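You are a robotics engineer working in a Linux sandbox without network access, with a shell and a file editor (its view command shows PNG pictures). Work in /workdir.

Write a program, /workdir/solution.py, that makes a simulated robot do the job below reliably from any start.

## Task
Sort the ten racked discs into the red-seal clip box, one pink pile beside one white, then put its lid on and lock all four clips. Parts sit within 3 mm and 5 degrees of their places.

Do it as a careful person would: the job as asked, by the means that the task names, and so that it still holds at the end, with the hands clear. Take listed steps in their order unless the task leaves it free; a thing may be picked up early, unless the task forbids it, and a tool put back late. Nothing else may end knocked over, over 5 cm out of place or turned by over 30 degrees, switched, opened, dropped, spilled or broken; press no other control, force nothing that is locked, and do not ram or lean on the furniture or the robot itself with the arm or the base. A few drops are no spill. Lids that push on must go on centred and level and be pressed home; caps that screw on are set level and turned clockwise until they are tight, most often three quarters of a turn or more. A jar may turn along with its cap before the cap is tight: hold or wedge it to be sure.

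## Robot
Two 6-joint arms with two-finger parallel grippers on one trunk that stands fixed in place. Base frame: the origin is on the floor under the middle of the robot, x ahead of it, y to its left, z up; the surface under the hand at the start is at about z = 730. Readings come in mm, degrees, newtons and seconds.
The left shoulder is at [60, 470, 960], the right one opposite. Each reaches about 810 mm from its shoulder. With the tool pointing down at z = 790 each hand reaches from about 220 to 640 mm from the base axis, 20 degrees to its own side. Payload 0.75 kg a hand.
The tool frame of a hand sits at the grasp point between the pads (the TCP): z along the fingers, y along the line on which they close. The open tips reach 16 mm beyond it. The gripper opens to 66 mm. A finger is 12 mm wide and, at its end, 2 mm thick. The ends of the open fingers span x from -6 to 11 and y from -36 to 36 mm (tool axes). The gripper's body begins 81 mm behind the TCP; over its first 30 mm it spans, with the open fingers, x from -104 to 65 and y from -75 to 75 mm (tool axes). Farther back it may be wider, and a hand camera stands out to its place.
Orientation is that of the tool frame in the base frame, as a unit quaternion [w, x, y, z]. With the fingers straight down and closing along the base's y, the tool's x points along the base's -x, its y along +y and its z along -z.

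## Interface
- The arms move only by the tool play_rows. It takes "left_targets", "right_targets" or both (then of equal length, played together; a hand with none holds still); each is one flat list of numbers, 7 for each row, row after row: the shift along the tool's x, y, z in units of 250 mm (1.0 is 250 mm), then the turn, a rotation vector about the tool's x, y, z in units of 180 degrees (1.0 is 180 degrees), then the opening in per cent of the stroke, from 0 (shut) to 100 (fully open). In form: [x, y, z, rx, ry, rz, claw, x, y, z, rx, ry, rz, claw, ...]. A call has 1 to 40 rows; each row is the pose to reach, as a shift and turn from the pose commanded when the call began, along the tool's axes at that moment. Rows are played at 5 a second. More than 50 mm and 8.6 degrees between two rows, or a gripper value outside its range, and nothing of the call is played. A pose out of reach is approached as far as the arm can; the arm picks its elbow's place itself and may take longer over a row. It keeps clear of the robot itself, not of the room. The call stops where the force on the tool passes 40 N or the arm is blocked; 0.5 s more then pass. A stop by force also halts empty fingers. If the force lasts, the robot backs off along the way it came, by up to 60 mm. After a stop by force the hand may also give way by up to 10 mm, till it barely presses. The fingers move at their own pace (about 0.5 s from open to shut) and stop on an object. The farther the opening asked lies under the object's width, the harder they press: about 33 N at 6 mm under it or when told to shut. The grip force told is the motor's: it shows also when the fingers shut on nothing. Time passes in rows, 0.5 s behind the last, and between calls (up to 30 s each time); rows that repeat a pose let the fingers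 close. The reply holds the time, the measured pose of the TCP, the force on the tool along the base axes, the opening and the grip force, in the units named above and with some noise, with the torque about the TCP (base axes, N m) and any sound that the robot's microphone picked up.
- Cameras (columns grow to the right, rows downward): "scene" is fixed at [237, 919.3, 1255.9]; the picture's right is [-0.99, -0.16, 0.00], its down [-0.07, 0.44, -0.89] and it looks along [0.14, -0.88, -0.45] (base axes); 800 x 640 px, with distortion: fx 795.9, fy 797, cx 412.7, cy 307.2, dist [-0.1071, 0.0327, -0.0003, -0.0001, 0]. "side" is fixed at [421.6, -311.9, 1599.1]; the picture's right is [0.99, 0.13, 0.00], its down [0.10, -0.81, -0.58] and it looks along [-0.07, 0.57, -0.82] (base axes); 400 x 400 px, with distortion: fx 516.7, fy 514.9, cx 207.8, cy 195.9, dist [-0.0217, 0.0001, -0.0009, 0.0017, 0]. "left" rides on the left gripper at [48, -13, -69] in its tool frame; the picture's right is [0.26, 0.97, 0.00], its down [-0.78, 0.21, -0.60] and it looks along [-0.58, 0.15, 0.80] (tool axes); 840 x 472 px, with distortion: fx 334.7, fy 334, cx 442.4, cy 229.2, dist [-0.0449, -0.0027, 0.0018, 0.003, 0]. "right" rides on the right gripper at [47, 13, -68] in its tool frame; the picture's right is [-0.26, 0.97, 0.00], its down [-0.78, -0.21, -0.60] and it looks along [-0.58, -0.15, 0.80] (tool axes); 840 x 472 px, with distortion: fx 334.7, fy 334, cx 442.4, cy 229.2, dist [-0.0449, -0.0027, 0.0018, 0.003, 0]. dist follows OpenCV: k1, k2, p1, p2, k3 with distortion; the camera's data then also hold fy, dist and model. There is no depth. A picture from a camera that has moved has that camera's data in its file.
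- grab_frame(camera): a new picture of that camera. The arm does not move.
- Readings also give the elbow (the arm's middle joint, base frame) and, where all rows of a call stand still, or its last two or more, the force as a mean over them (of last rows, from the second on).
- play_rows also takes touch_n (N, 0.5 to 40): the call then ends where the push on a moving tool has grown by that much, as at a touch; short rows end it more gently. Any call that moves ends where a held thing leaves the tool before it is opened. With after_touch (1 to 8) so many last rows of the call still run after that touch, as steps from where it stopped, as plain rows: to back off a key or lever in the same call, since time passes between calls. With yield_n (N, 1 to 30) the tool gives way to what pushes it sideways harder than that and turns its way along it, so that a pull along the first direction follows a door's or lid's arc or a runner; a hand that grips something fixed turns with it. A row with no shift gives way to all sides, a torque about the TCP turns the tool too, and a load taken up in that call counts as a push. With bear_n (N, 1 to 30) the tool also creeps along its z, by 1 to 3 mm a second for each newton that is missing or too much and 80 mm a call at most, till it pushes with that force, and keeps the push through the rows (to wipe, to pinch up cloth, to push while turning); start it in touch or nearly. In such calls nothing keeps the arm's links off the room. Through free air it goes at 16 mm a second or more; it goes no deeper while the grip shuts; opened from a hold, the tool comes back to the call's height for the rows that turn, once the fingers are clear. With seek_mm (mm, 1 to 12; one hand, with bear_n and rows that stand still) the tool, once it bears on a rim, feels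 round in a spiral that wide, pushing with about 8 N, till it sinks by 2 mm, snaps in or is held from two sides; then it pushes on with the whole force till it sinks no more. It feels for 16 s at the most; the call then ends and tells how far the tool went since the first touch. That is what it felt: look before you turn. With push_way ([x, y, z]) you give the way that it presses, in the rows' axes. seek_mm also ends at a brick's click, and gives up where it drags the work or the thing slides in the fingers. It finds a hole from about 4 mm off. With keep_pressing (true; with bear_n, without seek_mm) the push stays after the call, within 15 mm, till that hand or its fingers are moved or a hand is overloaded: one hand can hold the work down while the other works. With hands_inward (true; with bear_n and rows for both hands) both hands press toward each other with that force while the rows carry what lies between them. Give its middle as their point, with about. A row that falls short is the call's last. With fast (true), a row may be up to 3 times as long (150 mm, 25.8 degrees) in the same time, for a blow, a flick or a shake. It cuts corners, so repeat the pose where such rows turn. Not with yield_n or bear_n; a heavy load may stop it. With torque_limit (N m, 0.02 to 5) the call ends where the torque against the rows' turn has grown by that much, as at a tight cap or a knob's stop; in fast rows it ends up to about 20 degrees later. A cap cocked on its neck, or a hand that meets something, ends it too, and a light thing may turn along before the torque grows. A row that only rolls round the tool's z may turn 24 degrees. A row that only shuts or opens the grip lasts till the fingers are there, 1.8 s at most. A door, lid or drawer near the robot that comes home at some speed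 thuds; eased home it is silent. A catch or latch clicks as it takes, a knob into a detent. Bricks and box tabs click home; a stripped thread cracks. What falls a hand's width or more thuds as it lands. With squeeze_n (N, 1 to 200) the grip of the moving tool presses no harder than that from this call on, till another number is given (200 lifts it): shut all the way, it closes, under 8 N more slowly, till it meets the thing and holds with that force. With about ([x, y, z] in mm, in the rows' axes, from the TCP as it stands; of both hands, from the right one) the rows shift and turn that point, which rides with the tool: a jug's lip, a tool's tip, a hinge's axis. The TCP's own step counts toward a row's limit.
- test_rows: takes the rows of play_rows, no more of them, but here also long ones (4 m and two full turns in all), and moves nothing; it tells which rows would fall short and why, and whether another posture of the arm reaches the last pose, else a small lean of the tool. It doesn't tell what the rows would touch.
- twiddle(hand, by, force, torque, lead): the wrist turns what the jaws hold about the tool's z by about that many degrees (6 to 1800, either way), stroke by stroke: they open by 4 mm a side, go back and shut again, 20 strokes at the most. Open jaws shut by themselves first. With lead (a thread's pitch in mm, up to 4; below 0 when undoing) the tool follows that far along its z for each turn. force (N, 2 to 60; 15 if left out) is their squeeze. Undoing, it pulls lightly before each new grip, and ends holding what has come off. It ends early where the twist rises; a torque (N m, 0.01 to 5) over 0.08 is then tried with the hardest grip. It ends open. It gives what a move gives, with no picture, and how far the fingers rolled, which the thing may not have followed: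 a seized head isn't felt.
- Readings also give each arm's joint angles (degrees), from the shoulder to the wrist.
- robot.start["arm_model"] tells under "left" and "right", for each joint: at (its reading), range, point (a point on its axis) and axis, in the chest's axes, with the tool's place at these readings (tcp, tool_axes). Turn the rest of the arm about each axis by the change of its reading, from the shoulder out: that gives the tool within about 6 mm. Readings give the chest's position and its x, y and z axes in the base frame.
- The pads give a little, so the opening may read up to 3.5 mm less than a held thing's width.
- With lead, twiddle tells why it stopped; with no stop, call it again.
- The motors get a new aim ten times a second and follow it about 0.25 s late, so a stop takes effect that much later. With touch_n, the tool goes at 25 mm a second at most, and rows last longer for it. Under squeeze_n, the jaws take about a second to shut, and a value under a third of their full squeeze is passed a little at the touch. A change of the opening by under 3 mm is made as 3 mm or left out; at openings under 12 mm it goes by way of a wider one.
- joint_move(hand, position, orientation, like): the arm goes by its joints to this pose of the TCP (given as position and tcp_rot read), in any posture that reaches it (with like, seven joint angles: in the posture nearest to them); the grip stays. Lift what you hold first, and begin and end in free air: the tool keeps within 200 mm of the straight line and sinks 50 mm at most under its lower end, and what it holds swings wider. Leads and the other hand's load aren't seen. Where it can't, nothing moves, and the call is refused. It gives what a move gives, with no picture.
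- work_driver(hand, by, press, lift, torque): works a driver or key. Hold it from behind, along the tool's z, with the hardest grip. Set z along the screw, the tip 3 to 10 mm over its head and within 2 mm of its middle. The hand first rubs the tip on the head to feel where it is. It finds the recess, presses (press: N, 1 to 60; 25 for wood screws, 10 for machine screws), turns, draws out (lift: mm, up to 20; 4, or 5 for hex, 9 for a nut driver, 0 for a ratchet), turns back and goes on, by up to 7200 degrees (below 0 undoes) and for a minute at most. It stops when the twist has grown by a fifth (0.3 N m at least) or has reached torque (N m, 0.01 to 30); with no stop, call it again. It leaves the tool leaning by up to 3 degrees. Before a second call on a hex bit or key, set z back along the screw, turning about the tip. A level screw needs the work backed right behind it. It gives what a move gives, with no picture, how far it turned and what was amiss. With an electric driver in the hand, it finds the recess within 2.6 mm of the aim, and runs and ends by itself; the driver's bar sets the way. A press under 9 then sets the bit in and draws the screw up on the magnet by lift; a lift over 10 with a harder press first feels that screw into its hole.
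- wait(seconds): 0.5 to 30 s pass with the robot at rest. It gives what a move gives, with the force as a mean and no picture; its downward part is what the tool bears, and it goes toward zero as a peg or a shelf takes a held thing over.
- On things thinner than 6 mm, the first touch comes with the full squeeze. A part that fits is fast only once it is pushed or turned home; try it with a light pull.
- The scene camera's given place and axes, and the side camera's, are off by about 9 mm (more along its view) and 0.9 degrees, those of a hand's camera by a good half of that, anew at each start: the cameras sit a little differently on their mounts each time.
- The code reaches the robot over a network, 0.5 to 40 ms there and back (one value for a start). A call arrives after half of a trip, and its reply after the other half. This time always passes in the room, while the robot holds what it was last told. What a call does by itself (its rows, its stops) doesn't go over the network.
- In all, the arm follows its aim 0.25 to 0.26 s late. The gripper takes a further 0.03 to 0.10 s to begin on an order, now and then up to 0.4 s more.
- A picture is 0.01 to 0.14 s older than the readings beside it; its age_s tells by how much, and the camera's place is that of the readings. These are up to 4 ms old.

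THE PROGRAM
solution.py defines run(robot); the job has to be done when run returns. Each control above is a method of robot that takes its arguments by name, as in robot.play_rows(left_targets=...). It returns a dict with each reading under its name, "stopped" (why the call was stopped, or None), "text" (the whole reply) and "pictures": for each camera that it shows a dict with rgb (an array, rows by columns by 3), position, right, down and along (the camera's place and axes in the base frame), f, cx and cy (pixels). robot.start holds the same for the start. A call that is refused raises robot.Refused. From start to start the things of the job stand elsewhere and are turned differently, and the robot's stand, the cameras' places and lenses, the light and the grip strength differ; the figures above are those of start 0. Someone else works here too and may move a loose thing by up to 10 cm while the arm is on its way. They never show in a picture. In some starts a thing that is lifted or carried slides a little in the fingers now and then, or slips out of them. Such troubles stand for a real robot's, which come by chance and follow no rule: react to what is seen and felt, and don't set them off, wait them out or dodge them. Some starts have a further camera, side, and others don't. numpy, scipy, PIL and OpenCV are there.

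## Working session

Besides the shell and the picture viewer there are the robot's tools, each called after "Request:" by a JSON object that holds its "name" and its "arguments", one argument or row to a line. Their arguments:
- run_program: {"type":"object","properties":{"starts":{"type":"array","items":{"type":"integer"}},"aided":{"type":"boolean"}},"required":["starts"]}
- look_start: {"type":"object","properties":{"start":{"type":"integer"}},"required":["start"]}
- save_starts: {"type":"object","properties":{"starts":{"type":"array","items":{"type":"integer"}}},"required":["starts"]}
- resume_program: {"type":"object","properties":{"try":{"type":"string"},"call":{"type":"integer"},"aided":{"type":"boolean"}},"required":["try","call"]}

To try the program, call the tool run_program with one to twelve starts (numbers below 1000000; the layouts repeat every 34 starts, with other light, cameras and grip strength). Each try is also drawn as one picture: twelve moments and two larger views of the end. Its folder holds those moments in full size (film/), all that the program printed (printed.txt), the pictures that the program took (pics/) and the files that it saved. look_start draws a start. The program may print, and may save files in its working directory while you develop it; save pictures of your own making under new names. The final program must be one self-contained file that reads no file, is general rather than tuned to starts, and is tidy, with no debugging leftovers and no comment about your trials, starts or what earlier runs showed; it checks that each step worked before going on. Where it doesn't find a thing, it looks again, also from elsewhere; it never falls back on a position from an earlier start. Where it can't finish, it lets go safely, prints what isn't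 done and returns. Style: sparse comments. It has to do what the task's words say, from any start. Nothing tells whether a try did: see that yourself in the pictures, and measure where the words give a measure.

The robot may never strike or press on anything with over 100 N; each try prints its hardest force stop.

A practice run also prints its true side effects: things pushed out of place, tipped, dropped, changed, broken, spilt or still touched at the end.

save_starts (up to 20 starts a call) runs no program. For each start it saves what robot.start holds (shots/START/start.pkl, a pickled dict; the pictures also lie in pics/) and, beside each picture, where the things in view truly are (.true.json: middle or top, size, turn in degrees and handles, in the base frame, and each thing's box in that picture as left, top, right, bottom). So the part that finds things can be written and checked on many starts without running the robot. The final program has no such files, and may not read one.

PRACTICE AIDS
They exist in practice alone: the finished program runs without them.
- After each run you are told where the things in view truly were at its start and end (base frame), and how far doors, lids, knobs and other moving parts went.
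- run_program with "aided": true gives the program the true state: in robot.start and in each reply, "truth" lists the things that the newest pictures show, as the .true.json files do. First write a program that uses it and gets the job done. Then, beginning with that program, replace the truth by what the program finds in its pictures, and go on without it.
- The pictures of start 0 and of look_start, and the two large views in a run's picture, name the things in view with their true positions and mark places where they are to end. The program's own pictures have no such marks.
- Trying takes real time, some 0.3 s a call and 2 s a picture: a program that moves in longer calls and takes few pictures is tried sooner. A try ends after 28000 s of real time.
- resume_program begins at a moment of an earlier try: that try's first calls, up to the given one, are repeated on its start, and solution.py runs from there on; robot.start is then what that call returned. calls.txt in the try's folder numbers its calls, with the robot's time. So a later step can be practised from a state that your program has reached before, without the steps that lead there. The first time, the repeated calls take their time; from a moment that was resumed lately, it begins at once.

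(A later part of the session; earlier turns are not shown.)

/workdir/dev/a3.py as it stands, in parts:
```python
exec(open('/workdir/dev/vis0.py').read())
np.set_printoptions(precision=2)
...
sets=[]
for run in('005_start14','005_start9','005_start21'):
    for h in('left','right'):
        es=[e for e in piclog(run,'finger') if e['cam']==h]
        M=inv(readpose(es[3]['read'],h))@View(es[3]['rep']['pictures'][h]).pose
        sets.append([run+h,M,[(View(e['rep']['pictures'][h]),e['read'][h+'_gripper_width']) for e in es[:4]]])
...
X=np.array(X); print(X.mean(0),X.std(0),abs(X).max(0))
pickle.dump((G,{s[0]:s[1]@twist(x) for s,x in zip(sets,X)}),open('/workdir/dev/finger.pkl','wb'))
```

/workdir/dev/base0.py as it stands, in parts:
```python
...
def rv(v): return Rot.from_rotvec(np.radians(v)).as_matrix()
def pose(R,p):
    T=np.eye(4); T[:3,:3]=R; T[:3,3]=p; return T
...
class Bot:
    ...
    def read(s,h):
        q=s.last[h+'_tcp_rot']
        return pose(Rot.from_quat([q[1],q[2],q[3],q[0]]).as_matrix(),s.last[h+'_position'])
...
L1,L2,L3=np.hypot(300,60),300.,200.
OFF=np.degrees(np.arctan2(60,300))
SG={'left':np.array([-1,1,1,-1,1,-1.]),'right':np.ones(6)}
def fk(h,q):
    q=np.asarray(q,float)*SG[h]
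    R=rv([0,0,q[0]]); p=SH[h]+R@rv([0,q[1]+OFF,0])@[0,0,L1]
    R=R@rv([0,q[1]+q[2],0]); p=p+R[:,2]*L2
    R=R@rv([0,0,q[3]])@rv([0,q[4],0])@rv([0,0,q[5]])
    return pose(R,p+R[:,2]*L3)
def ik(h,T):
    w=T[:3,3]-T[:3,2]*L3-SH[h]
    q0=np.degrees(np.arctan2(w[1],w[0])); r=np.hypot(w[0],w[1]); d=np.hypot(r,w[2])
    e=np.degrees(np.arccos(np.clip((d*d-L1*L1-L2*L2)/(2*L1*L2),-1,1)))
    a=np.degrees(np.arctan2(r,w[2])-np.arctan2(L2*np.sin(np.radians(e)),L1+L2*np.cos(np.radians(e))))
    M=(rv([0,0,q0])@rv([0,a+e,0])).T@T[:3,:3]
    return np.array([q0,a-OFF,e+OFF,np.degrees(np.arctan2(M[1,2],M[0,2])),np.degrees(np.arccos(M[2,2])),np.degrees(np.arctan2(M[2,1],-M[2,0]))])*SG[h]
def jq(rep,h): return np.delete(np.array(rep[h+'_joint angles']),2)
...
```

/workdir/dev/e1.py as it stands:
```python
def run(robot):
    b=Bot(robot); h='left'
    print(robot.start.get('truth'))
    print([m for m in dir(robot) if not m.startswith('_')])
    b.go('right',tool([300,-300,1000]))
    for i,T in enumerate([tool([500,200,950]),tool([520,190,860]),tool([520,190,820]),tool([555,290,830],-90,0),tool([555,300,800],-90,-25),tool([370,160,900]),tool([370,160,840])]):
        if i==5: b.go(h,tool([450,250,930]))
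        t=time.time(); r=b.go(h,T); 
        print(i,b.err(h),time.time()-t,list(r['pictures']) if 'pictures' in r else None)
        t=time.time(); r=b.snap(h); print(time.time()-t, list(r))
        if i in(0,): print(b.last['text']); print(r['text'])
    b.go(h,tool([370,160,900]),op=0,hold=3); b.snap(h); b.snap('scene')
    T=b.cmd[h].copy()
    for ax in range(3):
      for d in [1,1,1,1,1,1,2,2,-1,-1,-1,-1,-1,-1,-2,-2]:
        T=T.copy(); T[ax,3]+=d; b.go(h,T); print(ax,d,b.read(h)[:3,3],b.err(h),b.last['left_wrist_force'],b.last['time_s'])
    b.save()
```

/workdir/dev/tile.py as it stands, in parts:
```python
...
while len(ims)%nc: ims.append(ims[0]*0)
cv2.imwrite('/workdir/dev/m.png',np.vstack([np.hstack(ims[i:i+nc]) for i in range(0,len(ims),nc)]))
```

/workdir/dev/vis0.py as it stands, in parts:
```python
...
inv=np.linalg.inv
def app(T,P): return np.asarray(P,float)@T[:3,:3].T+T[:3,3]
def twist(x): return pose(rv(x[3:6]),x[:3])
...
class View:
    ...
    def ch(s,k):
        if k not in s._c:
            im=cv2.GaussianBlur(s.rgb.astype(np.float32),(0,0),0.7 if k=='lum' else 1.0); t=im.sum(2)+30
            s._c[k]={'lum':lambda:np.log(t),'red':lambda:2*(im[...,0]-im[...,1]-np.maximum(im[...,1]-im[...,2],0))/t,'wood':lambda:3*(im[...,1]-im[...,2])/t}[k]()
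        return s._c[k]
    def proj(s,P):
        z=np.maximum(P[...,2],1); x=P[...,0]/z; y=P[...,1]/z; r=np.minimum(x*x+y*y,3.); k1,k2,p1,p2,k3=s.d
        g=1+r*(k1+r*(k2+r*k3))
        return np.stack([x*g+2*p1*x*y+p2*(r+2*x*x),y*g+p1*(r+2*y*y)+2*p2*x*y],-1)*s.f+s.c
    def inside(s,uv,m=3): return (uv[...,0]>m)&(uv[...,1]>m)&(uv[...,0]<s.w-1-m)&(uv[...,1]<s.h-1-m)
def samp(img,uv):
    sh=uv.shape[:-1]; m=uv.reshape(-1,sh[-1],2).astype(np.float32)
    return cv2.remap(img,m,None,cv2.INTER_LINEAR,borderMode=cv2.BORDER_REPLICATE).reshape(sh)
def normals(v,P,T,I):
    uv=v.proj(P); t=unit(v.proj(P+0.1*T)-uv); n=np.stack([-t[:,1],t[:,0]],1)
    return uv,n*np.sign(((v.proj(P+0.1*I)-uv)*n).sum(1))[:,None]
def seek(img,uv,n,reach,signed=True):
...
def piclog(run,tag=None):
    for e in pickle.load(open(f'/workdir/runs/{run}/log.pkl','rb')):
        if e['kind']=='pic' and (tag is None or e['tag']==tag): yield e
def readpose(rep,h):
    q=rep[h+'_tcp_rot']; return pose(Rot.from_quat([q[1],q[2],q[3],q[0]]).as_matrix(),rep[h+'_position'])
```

```bash
cd /workdir && cat >> dev/vis0.py <<'E'
def ring(hx,hy,r,step=6):
    P=[];N=[]
    for k in range(4):
        a,b=(hx,hy) if k%2==0 else (hy,hx); R=rv([0,0,90*k]); n=int(round(2*(b-14)/step))
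        for t in np.linspace(-1,1,n): P.append(R@[a,t*(b-15),0]); N.append(R[:,0])
        for t in(22.5,45,67.5): d=rv([0,0,t])[:,0]; P.append(R@([a-r,b-r,0]+r*d)); N.append(R@d)
    return np.array(P),np.array(N)
def flat(x,y,yaw,z=730.): return pose(rv([0,0,yaw]),[x,y,z])
FH=np.array([[-3,-1,18],[9,-1,18],[9,3,18],[-3,3,18],[17,20,-20],[17,2,-20],[-18,3,-20],[-18,20,-20]],float)
FK=np.array([[x,y,z] for x,z in[(17,-20),(27,-32),(32,-43),(30,-54),(24,-80),(-30,-60),(-28,-48),(-18,-20)] for y in(3,28)],float)
def fmask(v,M,op):
    m=np.zeros((v.h,v.w),np.uint8); C=inv(M)
    for sg in(1,-1):
        for H in(FH,FK):
            P=app(C,(H+[0,op/2,0])*[1,sg,1]); P=P[P[:,2]>3]
            uv=np.clip(P[:,:2]/P[:,2:]*v.f+v.c,-3000,3000)
            cv2.fillConvexPoly(m,cv2.convexHull(uv.astype(np.int32)),1)
    return cv2.dilate(m,np.ones((7,7),np.uint8))
E
cat > dev/a4.py <<'E'
exec(open('/workdir/dev/vis0.py').read())
import json,glob
np.set_printoptions(precision=2)
G,MOUNT=pickle.load(open('/workdir/dev/finger.pkl','rb'))
Z=np.array([0,0,1.])
def band(s,cam):
    # outer: hx,hy,r,ztop,zlow ; inner the same
    out=[]
    for (hx,hy,r,z1,z0),sg in((s[:5],1),(s[5:],-1)):
        P,N=ring(hx,hy,r) if 0 else ringn(hx,hy,r)
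        low=((cam-P)*N).sum(1)*sg>0
        P=P+np.where(low,z0,z1)[:,None]*Z; out.append((P,np.cross(Z,N),-sg*N))
    return [np.vstack(a) for a in zip(*out)]
P0,N0=ring(79.5,52,10); P1,_=ring(80.5,52,10); P2,_=ring(79.5,53,10); P3,_=ring(79.5,52,11)
def ringn(hx,hy,r): return P0+(P1-P0)*(hx-79.5)+(P2-P0)*(hy-52)+(P3-P0)*(r-10),N0
def rack(s,cam):
    P=[];T=[];I=[]; hx,hy,h=s
    for k in range(4):
        a,b=(hx,hy) if k%2==0 else (hy,hx); R=rv([0,0,90*k]); n=24 if k%2==0 else 11
        front=cam@R[:,0]>(41,90)[k%2]
        t=np.linspace(-.92,.92,n)[:,None]
        P.append(np.array([a,0,0 if front else h])@R.T+t*b*R[:,1]); T.append(np.tile(R[:,1],(n,1))); I.append(np.tile(Z if front else -R[:,0],(n,1)))
    return [np.vstack(a) for a in(P,T,I)]
S0=np.array([79.5,52,12,60,57, 74,46.5,7,60,57,  80,52.5,12,49,48,74,46.5,7,49,48, 41,90,28])
runs=['005_start9','005_start14','005_start21']
OB={}
for run in runs:
    s=int(run.split('start')[1]); th={}
    for e in piclog(run):
        t=e['rep']['truth']; t=t['things'] if isinstance(t,dict) else t
        for a in t:
            k={'red-seal clip box':0,'red-seal lid':1}.get(a['name'])
            if a['name']=='disc rack': k=2 if a['centre'][1]>150 else 3
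            if k is not None: th[k]=[*a['centre'][:2],a['yaw']]
    OB[run]=np.array([th[k] for k in range(4)])
V=[]
for run in runs:
    es=list(piclog(run,'view'))
    for e in es:
        h=e['cam']; v=View(e['rep']['pictures'][h]); M=MOUNT[run+h]
        f=[x for x in piclog(run,'finger') if x['cam']==h][3] if e is es[0] or h!=V[-1]['h'] else None
        if f: Mn=inv(readpose(f['read'],h))@View(f['rep']['pictures'][h]).pose
        tool_=v.pose@inv(Mn)
        V.append(dict(run=run,h=h,v=v,C0=tool_@M,tool=tool_,M=M,mask=fmask(v,M,66),q=jq(e['read'],h)))
def edges(k,S,ob,C,cam=None):
    O=flat(*ob); cam=app(inv(O),C[:3,3]) if cam is None else cam
    P,T,I=(band(S[:10],cam) if k==0 else band(S[10:20],cam) if k==1 else rack(S[20:],cam))
    A=inv(C)@O; return app(A,P),T@A[:3,:3].T,I@A[:3,:3].T,cam
CH=['lum','red','wood','wood']
for w in V:
    v=w['v']; g=np.arange(-8,8.1,.5); D=np.stack(np.meshgrid(g,g,np.arange(-6,6.1,1.5)),-1).reshape(-1,3); Rs=Rot.from_rotvec(D,degrees=True).as_matrix(); sc=0
    for k in range(4):
        P,T,I,_=edges(k,S0,OB[w['run']][k],w['C0']); P,T,I=P[::2],T[::2],I[::2]; uv,n=normals(v,P,T,I); U=v.proj(np.einsum('kji,nj->kni',Rs,P))
        im=cv2.GaussianBlur(v.ch(CH[k]),(0,0),2); ok=v.inside(U)&(samp(w['mask'],U)==0)&(P[:,2]>20)
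        sc=sc+(np.clip(samp(im,U+3*n)-samp(im,U-3*n),-.15,.15)*ok).sum(1)
    w['x']=np.r_[0,0,0,D[sc.argmax()]]
S=S0.copy(); O={r:OB[r].copy() for r in runs}
def rs(w,x,S,ob):
    C=w['C0']@twist(x); r=[x[:3]/20,x[3:]/8]
    for k,(cam,ok,u,n) in enumerate(w['obs']):
        r.append(((w['v'].proj(edges(k,S,ob[k],C,cam)[0][ok])-u)*n).sum(1)*(1 if k<2 else .7)/.4)
    return np.concatenate(r)
for it,reach in enumerate((10,7,5,3,3,2,2)):
    for w in V:
        v=w['v']; w['obs']=[]
        for k in range(4):
            P,T,I,cam=edges(k,S,O[w['run']][k],w['C0']@twist(w['x'])); uv,n=normals(v,P,T,I); d,st=seek(v.ch(CH[k]),uv,n,reach)
            ok=(st>0.04)&v.inside(uv,5)&(samp(w['mask'],uv)==0)&(P[:,2]>20); w['obs'].append((cam,ok,(uv+d[:,None]*n)[ok],n[ok]))
    for gn in range(2):
        ng=23+36; H=np.zeros((ng,ng)); gg=np.zeros(ng); parts=[]
        pw=np.r_[np.ones(23)/3,np.ones(36)/.3]; pw[[0,1,3,20,21,22]]=3
        H+=np.diag(pw**2); gg+=pw**2*np.r_[S-S0,np.concatenate([(O[r]-OB[r]).ravel() for r in runs])]
        for w in V:
            ob=O[w['run']]; r0=rs(w,w['x'],S,ob); wt=1/np.sqrt(1+(r0/reach*1.5)**2); wt[:6]=1
            Jx=np.array([(rs(w,w['x']+1e-3*e,S,ob)-r0)/1e-3 for e in np.eye(6)]).T*wt[:,None]; Jg=np.zeros((len(r0),ng))
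            if it>=2:
                for j,e in enumerate(np.eye(23)): Jg[:,j]=(rs(w,w['x'],S+1e-3*e,ob)-r0)/1e-3*wt
                for j,e in enumerate(np.eye(12)): Jg[:,23+12*runs.index(w['run'])+j]=(rs(w,w['x'],S,ob+1e-3*e.reshape(4,3))-r0)/1e-3*wt
            w['res']=r0[6:]*.4; r0=r0*wt; A=inv(Jx.T@Jx); B=Jx.T@Jg; H+=Jg.T@Jg-B.T@A@B; gg+=Jg.T@r0-B.T@A@Jx.T@r0; parts.append((A,B,Jx.T@r0)); w['sd']=np.sqrt(np.diag(A))
        dg=-np.linalg.solve(H,gg); S=S+dg[:23]
        for i,r in enumerate(runs): O[r]=O[r]+dg[23+12*i:35+12*i].reshape(4,3)
        for w,(A,B,b) in zip(V,parts): w['x']=w['x']-A@(b+B@dg)
print(S); print([(O[r]-OB[r]).ravel() for r in runs])
out=[]
for w in V:
    Tt=w['C0']@twist(w['x'])@inv(w['M']); out.append(dict(run=w['run'],h=w['h'],read=w['tool'],true=Tt,q=w['q'],sd=w['sd']))
for w,o in list(zip(V,out))[::4]:
    print(w['run'][9:],w['h'][0],'dp',o['true'][:3,3]-o['read'][:3,3],'dr',Rot.from_matrix(o['true'][:3,:3]@o['read'][:3,:3].T).as_rotvec(degrees=True),len(w['res']),round(np.median(abs(w['res'])),2),w['sd'][:3].max().round(2))
pickle.dump(out,open('/workdir/dev/armerr.pkl','wb'))
ims=[]
for w in V[3::16]:
    im=(255*(w['v'].rgb[:,:,::-1]/255.)**.7).astype(np.uint8).copy(); im[w['mask']>0,0]=90
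    for cam,ok,u,n in w['obs']:
        for p in u: cv2.circle(im,(int(p[0]*16),int(p[1]*16)),12,(0,255,0),-1,cv2.LINE_AA,4)
    ims.append(im)
cv2.imwrite('/workdir/dev/m.png',np.vstack([np.hstack(ims[:2]),np.hstack(ims[2:4])]))
E
time python3 dev/a4.py
```

```text
[79.47 51.97 12.23 58.25 56.54 74.4  46.87  9.44 60.58 54.93 79.82 52.41 13.18 48.22 48.26 73.37 46.17  9.22 48.4  47.99 41.35 90.48 27.09]
[array([-0.3 , -0.1 ,  0.04,  0.05, -0.02, -0.07,  0.14,  0.31, -0.05,  0.11, -0.21, -0.4 ]), array([ 0.28, -0.43, -0.32, -0.34, -0.2 ,  0.48,  0.06,  0.53,  0.05,  0.02,  0.17, -0.31]), array([ 0.2 ,  0.16,  0.3 ,  0.05,  0.12, -0.27, -0.13, -0.39, -0.31, -0.12,  0.15,  0.39])]
9 l dp [-1.24  5.47  1.35] dr [-0.96  2.96  6.13] 219 0.08 0.32
9 l dp [ 0.23  6.26 -1.05] dr [-1.65  3.53  7.1 ] 208 0.14 0.19
9 l dp [-0.55  4.19  0.15] dr [-1.21  3.44  6.87] 191 0.13 0.18
9 l dp [0.91 2.8  2.56] dr [-0.96  3.82  6.72] 186 0.16 0.19
9 r dp [-3.79  7.72  4.79] dr [ 2.02 -1.64 -0.49] 254 0.1 0.18
9 r dp [-2.74  7.13  2.8 ] dr [ 1.97 -1.64 -0.6 ] 196 0.11 0.18
9 r dp [-6.28  9.58  3.69] dr [ 2.33 -1.2   0.28] 223 0.22 0.14
9 r dp [-4.09  8.26  2.01] dr [ 2.34 -1.2   0.  ] 198 0.13 0.2
14 l dp [-10.49 -20.37  -0.6 ] dr [-4.87 -3.06 -2.73] 256 0.16 0.24
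14 l dp [ -8.98 -19.06   2.01] dr [-4.51 -3.68 -2.69] 198 0.11 0.2
14 l dp [-1.37 -9.98 -1.34] dr [-2.2  -5.86  0.35] 155 0.13 0.27
14 l dp [ -7.53 -17.92  -0.38] dr [-4.66 -3.59 -2.41] 133 0.08 0.24
14 r dp [ 4.71 -8.3   1.48] dr [ 0.18  5.24 -5.36] 164 0.15 0.35
14 r dp [ 3.53 -8.78  1.8 ] dr [-0.34  2.65 -4.82] 266 0.12 0.21
14 r dp [ 3.37 -7.19  3.7 ] dr [-0.04  4.64 -5.27] 268 0.15 0.18
14 r dp [ 3.9  -7.17  5.93] dr [-0.68  3.52 -4.83] 219 0.12 0.16
21 l dp [-4.43 -3.91 -0.73] dr [-1.43 -0.16 -0.29] 285 0.12 0.22
21 l dp [-4.01 -3.77  0.14] dr [-1.43 -0.32 -0.06] 267 0.1 0.16
21 l dp [-3.02 -3.1   0.59] dr [-1.49 -0.41 -0.1 ] 251 0.13 0.21
21 l dp [-1.38 -2.66 -0.2 ] dr [-1.24 -0.78  0.36] 202 0.14 0.25
21 r dp [ 3.65 -4.52  6.47] dr [ 2.5   2.76 -1.76] 223 0.1 0.2
21 r dp [-0.6  -3.1   5.33] dr [2.65 4.42 0.34] 120 0.17 0.27
21 r dp [ 8.73 -1.28 13.79] dr [ 4.49  1.62 -2.13] 219 0.11 0.16
21 r dp [-2.06 -3.97  4.31] dr [2.61 4.6  0.78] 264 0.14 0.18
real	0m46.653s
user	0m46.858s
sys	0m1.351s
```

View /workdir/dev/m.png

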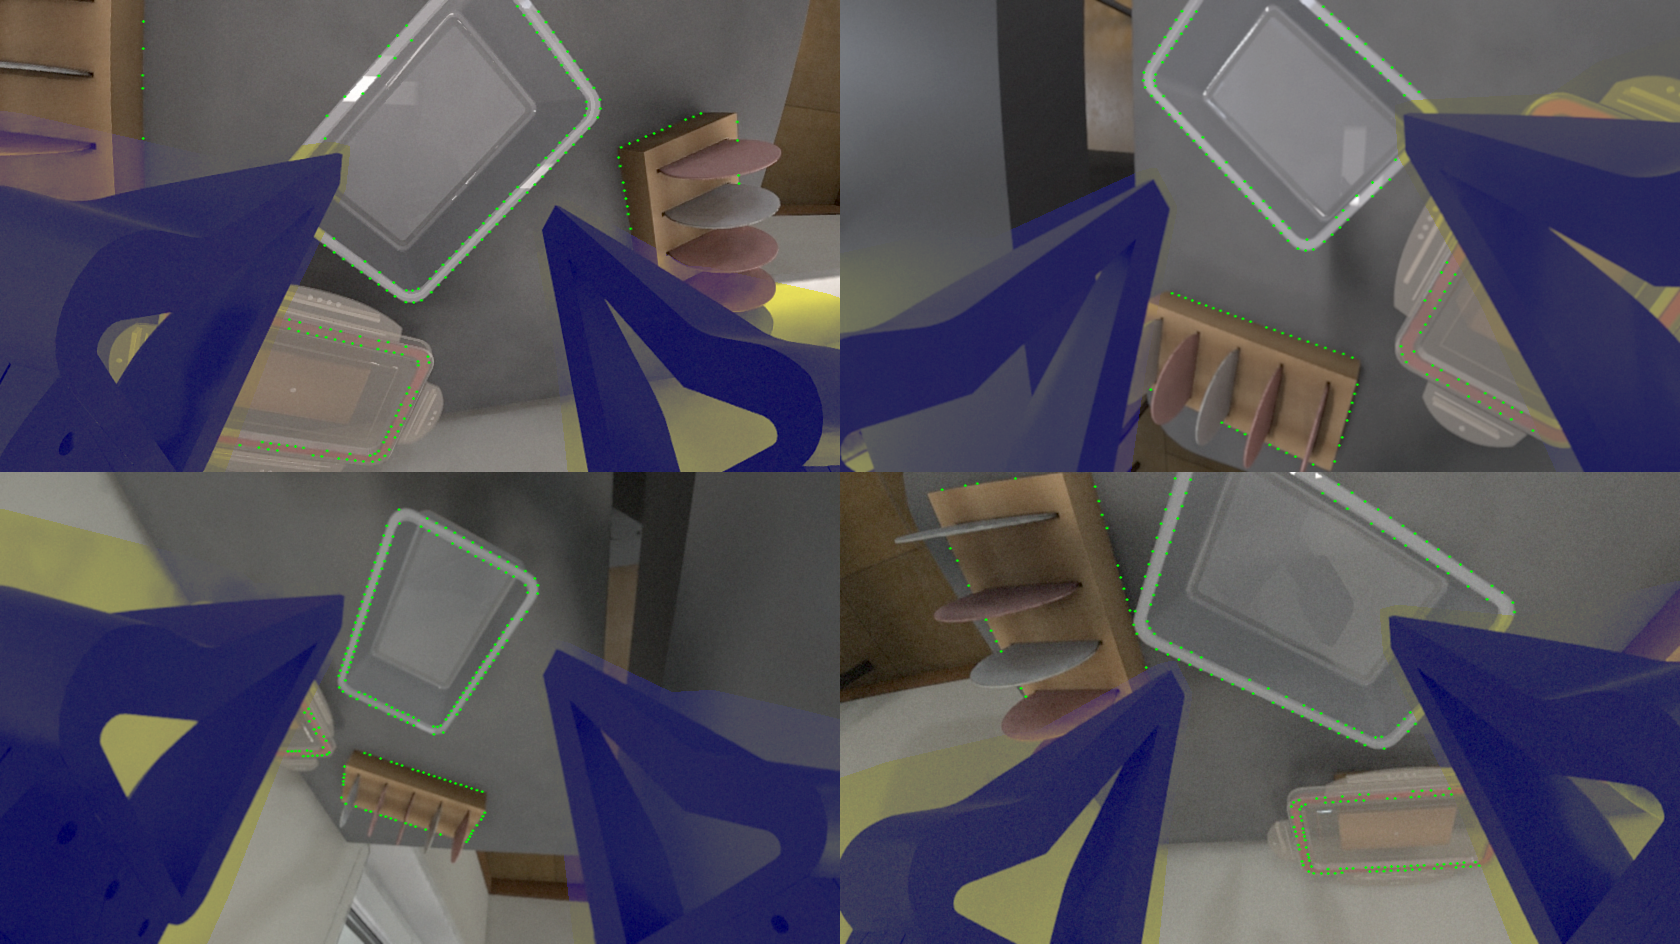

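```bash
cd /workdir && cat > dev/a5.py <<'E'
exec(open('/workdir/dev/vis0.py').read())
np.set_printoptions(precision=2)
D=pickle.load(open('/workdir/dev/armerr.pkl','rb'))
for run in sorted({d['run'] for d in D}):
  for h in('left','right'):
    ds=[d for d in D if d['run']==run and d['h']==h]
    Q=[ik(h,d['read']) for d in ds]
    def grav(q):
        # horizontal lever arms (units of 300 mm) about each joint
        out=[]
        for j in range(6):
            e=np.zeros(6); e[j]=.01
            def ht(q):
                T=fk(h,q); qq=q*SG[h]; el=L1*np.cos(np.radians(qq[1]+OFF))
                return 1.2*el+.5*(T@[0,0,-200,1])[2]+.9*(T@[-8,0,-110,1])[2]
            out.append(-(ht(q+e)-ht(q))/np.radians(.01)/300)
        return np.array(out)
    Gv=[grav(q) for q in Q]
    def res(x,mode):
        r=[]
        for d,q,g in zip(ds,Q,Gv):
            dq=x[:6].copy()
            if mode>=1: dq=dq+x[6:12]*g
            if mode>=2: dq=dq+x[18:24]*np.tanh(g*30)
            if mode>=3: dq=dq+x[24:30]*(q-np.mean(Q,0))/57
            T=fk(h,q+dq)@twist(x[12:18]); E=inv(d['true'])@T
            r+=[E[:3,3],Rot.from_matrix(E[:3,:3]).as_rotvec(degrees=True)*4]
        return np.concatenate(r+[x[:12]/10,x[12:15]/1,x[15:18]/.3,x[18:]/3])
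    for mode in(0,1,2,3):
        r=least_squares(res,np.zeros(30),args=(mode,),loss='soft_l1'); f=r.fun[:-30].reshape(-1,6)
        print(run[9:],h[0],mode,'rms',f[:,:3].std().round(2),(f[:,3:].std()/4).round(2),'off',r.x[:6],*( ['k',r.x[6:12]] if mode else []),*(['tw',r.x[12:18]] if mode==1 else []),*(['b',r.x[18:24]] if mode==2 else []),*(['s',r.x[24:]] if mode==3 else []))
E
time python3 dev/a5.py
```

```text
14 l 0 rms 1.96 0.31 off [ 2.14 -1.42  2.29 -1.03 -6.53 -0.23]
14 l 1 rms 1.46 0.36 off [ 2.14 -2.32  0.28 -1.09 -6.37 -0.23] k [ 0.    0.26  1.42  5.29 -3.27 -4.77] tw [ 0.67 -0.53  0.22  0.12 -0.12  0.  ]
14 l 2 rms 1.45 0.36 off [ 2.14 -2.12  0.29 -1.09 -6.39 -0.22] k [-0.    0.26  1.41  5.58 -4.51 -0.5 ] b [-0.   -0.19  0.03 -0.03  0.06 -1.28]
14 l 3 rms 1.35 0.31 off [ 2.1   0.49  5.19 -1.07 -6.41 -0.23] k [ 0.   -0.67 -2.34  0.69 -0.1  -0.72] s [ 0.81  0.22 -1.84 -0.17 -0.41  0.02]
14 r 0 rms 0.74 0.16 off [-1.71  0.25 -0.46  2.82  2.23  3.45]
14 r 1 rms 0.67 0.16 off [-1.71  0.41  0.91  2.77  2.22  3.44] k [ 0.   -0.04 -1.03 -1.33  1.31  3.77] tw [ 0.15 -0.15 -2.08 -0.   -0.17  0.  ]
14 r 2 rms 0.68 0.15 off [-1.71  0.37  0.88  2.76  2.22  3.44] k [-0.   -0.04 -1.07 -0.97  1.68  0.14] b [ 0.    0.03  0.08 -0.03 -0.03  0.33]
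14 r 3 rms 0.71 0.15 off [-1.73  0.13 -0.15  2.7   2.42  3.46] k [-0.    0.04 -0.36 -1.59 -0.27  0.14] s [ 0.16  0.22  0.38 -0.31 -0.01  0.01]
21 l 0 rms 0.99 0.13 off [ 0.29 -0.57  0.97  0.52 -1.66 -0.04]
21 l 1 rms 0.76 0.15 off [ 0.27 -1.16 -0.2   0.55 -1.6  -0.05] k [ 0.    0.17  0.87  2.04 -0.73  1.39] tw [ 0.21 -0.44  0.4   0.1  -0.13  0.  ]
21 l 2 rms 0.75 0.15 off [ 0.27 -1.07 -0.2   0.56 -1.6  -0.06] k [ 0.    0.17  0.88  2.33 -1.63  0.22] b [-0.   -0.1  -0.02 -0.02  0.06  0.22]
21 l 3 rms 0.54 0.14 off [ 0.25 -0.9   0.63  0.51 -1.35 -0.03] k [-0.    0.07  0.11  1.04 -1.68  0.12] s [ 0.64 -0.   -0.3  -0.15 -0.33 -0.06]
21 r 0 rms 1.79 0.36 off [-1.85 -1.31  1.34  5.02 -0.12 -2.51]
21 r 1 rms 1.65 0.35 off [-1.89 -2.04  2.54  5.11 -0.   -2.51] k [ 0.    0.17 -0.84  3.51 -0.53  0.45] tw [-0.16 -0.18  2.59 -0.2  -0.02 -0.  ]
21 r 2 rms 1.65 0.34 off [-1.89 -1.87  2.34  5.11 -0.04 -2.52] k [-0.    0.17 -0.84  5.27 -0.19 -0.  ] b [ 0.   -0.17  0.21 -0.16 -0.03  0.06]
21 r 3 rms 1.64 0.33 off [-1.83  0.57  3.98  4.98 -0.53 -2.54] k [-0.   -0.63 -1.83  2.86  2.11  0.12] s [-0.18  0.23 -1.33 -0.54 -0.71 -0.05]
9 l 0 rms 0.42 0.16 off [-1.68  0.06 -0.21  3.57  1.31  3.82]
9 l 1 rms 0.46 0.15 off [-1.68  0.14 -0.02  3.57  1.33  3.82] k [ 0.   -0.03 -0.15  0.63 -0.54  3.29] tw [-0.15  0.98 -0.67  0.22 -0.09 -0.  ]
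9 l 2 rms 0.46 0.15 off [-1.69  0.12 -0.03  3.58  1.35  3.81] k [ 0.   -0.02 -0.15  0.8  -1.59  0.2 ] b [ 0.    0.01 -0.   -0.01  0.07  0.5 ]
9 l 3 rms 0.41 0.13 off [-1.67  0.24 -1.57  3.56  1.32  3.82] k [-0.   -0.06  1.1  -0.71 -2.61  0.31] s [-0.21  0.59  0.66 -0.65 -0.12  0.02]
9 r 0 rms 1.08 0.2 off [ 0.8  -0.62  0.9  -0.41 -2.79  0.76]
9 r 1 rms 0.87 0.24 off [ 0.8  -0.94  0.4  -0.37 -2.67  0.75] k [ 0.    0.08  0.38  1.39 -1.87  5.22] tw [ 0.45 -0.12 -0.06 -0.18 -0.04  0.  ]
9 r 2 rms 0.93 0.22 off [ 0.81 -0.83  0.62 -0.38 -2.78  0.75] k [-0.    0.07  0.2   0.7  -3.53  0.23] b [-0.   -0.07  0.06  0.03  0.25  0.36]
9 r 3 rms 0.67 0.23 off [ 0.8   0.3   3.64 -0.38 -2.89  0.76] k [-0.   -0.33 -1.92  0.47  1.68  0.36] s [ 0.6  -0.09 -0.87  0.43 -0.12 -0.11]
real	0m15.255s
user	0m15.412s
sys	0m0.036s
```

```bash
cd /workdir && cat > dev/a6.py <<'E'
exec(open('/workdir/dev/vis0.py').read())
import matplotlib; matplotlib.use('Agg'); import matplotlib.pyplot as plt
np.set_printoptions(precision=2)
def jac(h,q):
    T=fk(h,q); J=[]
    for e in np.eye(6):
        U=fk(h,q+.01*e); J.append(np.r_[(U[:3,3]-T[:3,3])/1000,Rot.from_matrix(U[:3,:3]@T[:3,:3].T).as_rotvec()]/np.radians(.01))
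    return np.array(J).T
def lever(h,q):
    def ht(q):
        T=fk(h,q); qq=q*SG[h]; el=L1*np.cos(np.radians(qq[1]+OFF))
        return 1.2*el+.5*(T@[0,0,-200,1])[2]+.9*(T@[-8,0,-110,1])[2]
    return np.array([-(ht(q+.01*e)-ht(q))/np.radians(.01)/300 for e in np.eye(6)])
rows=[]
for k,run in enumerate(('005_start9','005_start14','005_start21')):
    prev={}
    for e in pickle.load(open(f'/workdir/runs/{run}/log.pkl','rb')):
        if e['kind']!='move': continue
        h=e['h']; q=jq(e['rep'],h); qc=ik(h,e['cmd'])
        if h in prev and abs(qc-prev[h]).max()>.01:
            tau=jac(h,q).T@np.r_[e['rep'][h+'_wrist_force'],e['rep'][h+'_torque']]
            rows.append(np.r_[k,(q-qc)*SG[h],(qc-prev[h])*SG[h],lever(h,q)*SG[h],tau*SG[h]])
        prev[h]=qc
R=np.array(rows); f,ax=plt.subplots(3,6,figsize=(17,8))
for j in range(6):
    e,d,g,t=R[:,1+j],R[:,7+j],R[:,13+j],R[:,19+j]
    ax[0,j].scatter(np.sign(d)*np.log10(1+abs(d)),e,c=R[:,0],s=6); ax[1,j].scatter(g,e,c=np.sign(d)*(abs(d)>1),s=6,cmap='coolwarm'); ax[2,j].scatter(e,t,c=g,s=6)
    for a in ax[:,j]: a.grid()
    m=abs(d)>1; print(j,np.linalg.lstsq(np.c_[np.ones(m.sum()),g[m],np.sign(d[m]),g[m]*np.sign(d[m])],e[m],rcond=None)[0],np.linalg.lstsq(np.c_[e,g,np.ones(len(e))],t,rcond=None)[0])
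plt.tight_layout(); plt.savefig('/workdir/dev/m.png',dpi=90)
E
python3 dev/a6.py
```

```text
Traceback (most recent call last):
  File "/workdir/dev/a6.py", line 2, in <module>
    import matplotlib; matplotlib.use('Agg'); import matplotlib.pyplot as plt
    ^^^^^^^^^^^^^^^^^
ModuleNotFoundError: No module named 'matplotlib'
```

```bash
cd /workdir && cat > dev/plot.py <<'E'
import numpy as np,cv2
def scat(x,y,c=None,W=280,H=240,title=''):
    im=np.full((H,W,3),255,np.uint8); x=np.asarray(x,float);y=np.asarray(y,float)
    x0,x1,y0,y1=x.min()-1e-6,x.max()+1e-6,y.min()-1e-6,y.max()+1e-6
    X=lambda v:int(10+(v-x0)/(x1-x0)*(W-20)); Y=lambda v:int(H-15-(v-y0)/(y1-y0)*(H-30))
    cv2.line(im,(X(0),0),(X(0),H),(200,200,200)); cv2.line(im,(0,Y(0)),(W,Y(0)),(200,200,200))
    c=np.zeros(len(x)) if c is None else np.asarray(c,float); c=((c-c.min())/(np.ptp(c)+1e-9)*235+10).astype(np.uint8)
    col=cv2.applyColorMap(c[None],cv2.COLORMAP_TURBO)[0]
    for a,b,k in zip(x,y,col): cv2.circle(im,(X(a),Y(b)),2,[int(v) for v in k],-1)
    cv2.putText(im,f'{title} y {y0:.2f}..{y1:.2f}',(2,12),0,.42,(0,0,0)); cv2.putText(im,f'x {x0:.2f}..{x1:.2f}',(2,H-3),0,.42,(0,0,0)); cv2.rectangle(im,(0,0),(W-1,H-1),(0,0,0))
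    return im
E
python3 - <<'E'
s=open('/workdir/dev/a6.py').read()
s=s.replace("import matplotlib; matplotlib.use('Agg'); import matplotlib.pyplot as plt","exec(open('/workdir/dev/plot.py').read())")
s=s.replace("f,ax=plt.subplots(3,6,figsize=(17,8))","cols=[]")
i=s.index("    ax[0,j]"); j=s.index("    m=abs(d)>1")
s=s[:i]+"    cols.append(np.vstack([scat(np.sign(d)*np.log10(1+abs(d)),e,R[:,0],title='err/dq'),scat(g,e,np.sign(d)*(abs(d)>1),title='err/grav'),scat(e,t,g,title='tau/err')]))\n"+s[j:]
s=s.replace("plt.tight_layout(); plt.savefig('/workdir/dev/m.png',dpi=90)","cv2.imwrite('/workdir/dev/m.png',np.hstack(cols))")
open('/workdir/dev/a6.py','w').write(s)
E
python3 dev/a6.py
```

```text
0 [ 5.65e-03 -1.88e+10 -9.59e-02  2.11e+10] [ 3.43e-01 -7.11e+10 -2.62e-02]
1 [ 0.22  0.31 -0.4  -0.13] [ 0.88  0.1  -0.89]
2 [ 0.16  0.21  0.45 -0.7 ] [ 3.44 -2.29  1.49]
3 [ 0.02  2.6  -0.18  0.03] [-0.01  0.81  0.02]
4 [-0.05  1.52 -0.3  -0.52] [-2.22  3.48 -0.37]
5 [ 0.    3.71 -0.22  1.41] [ 0.02 -0.17 -0.01]
```

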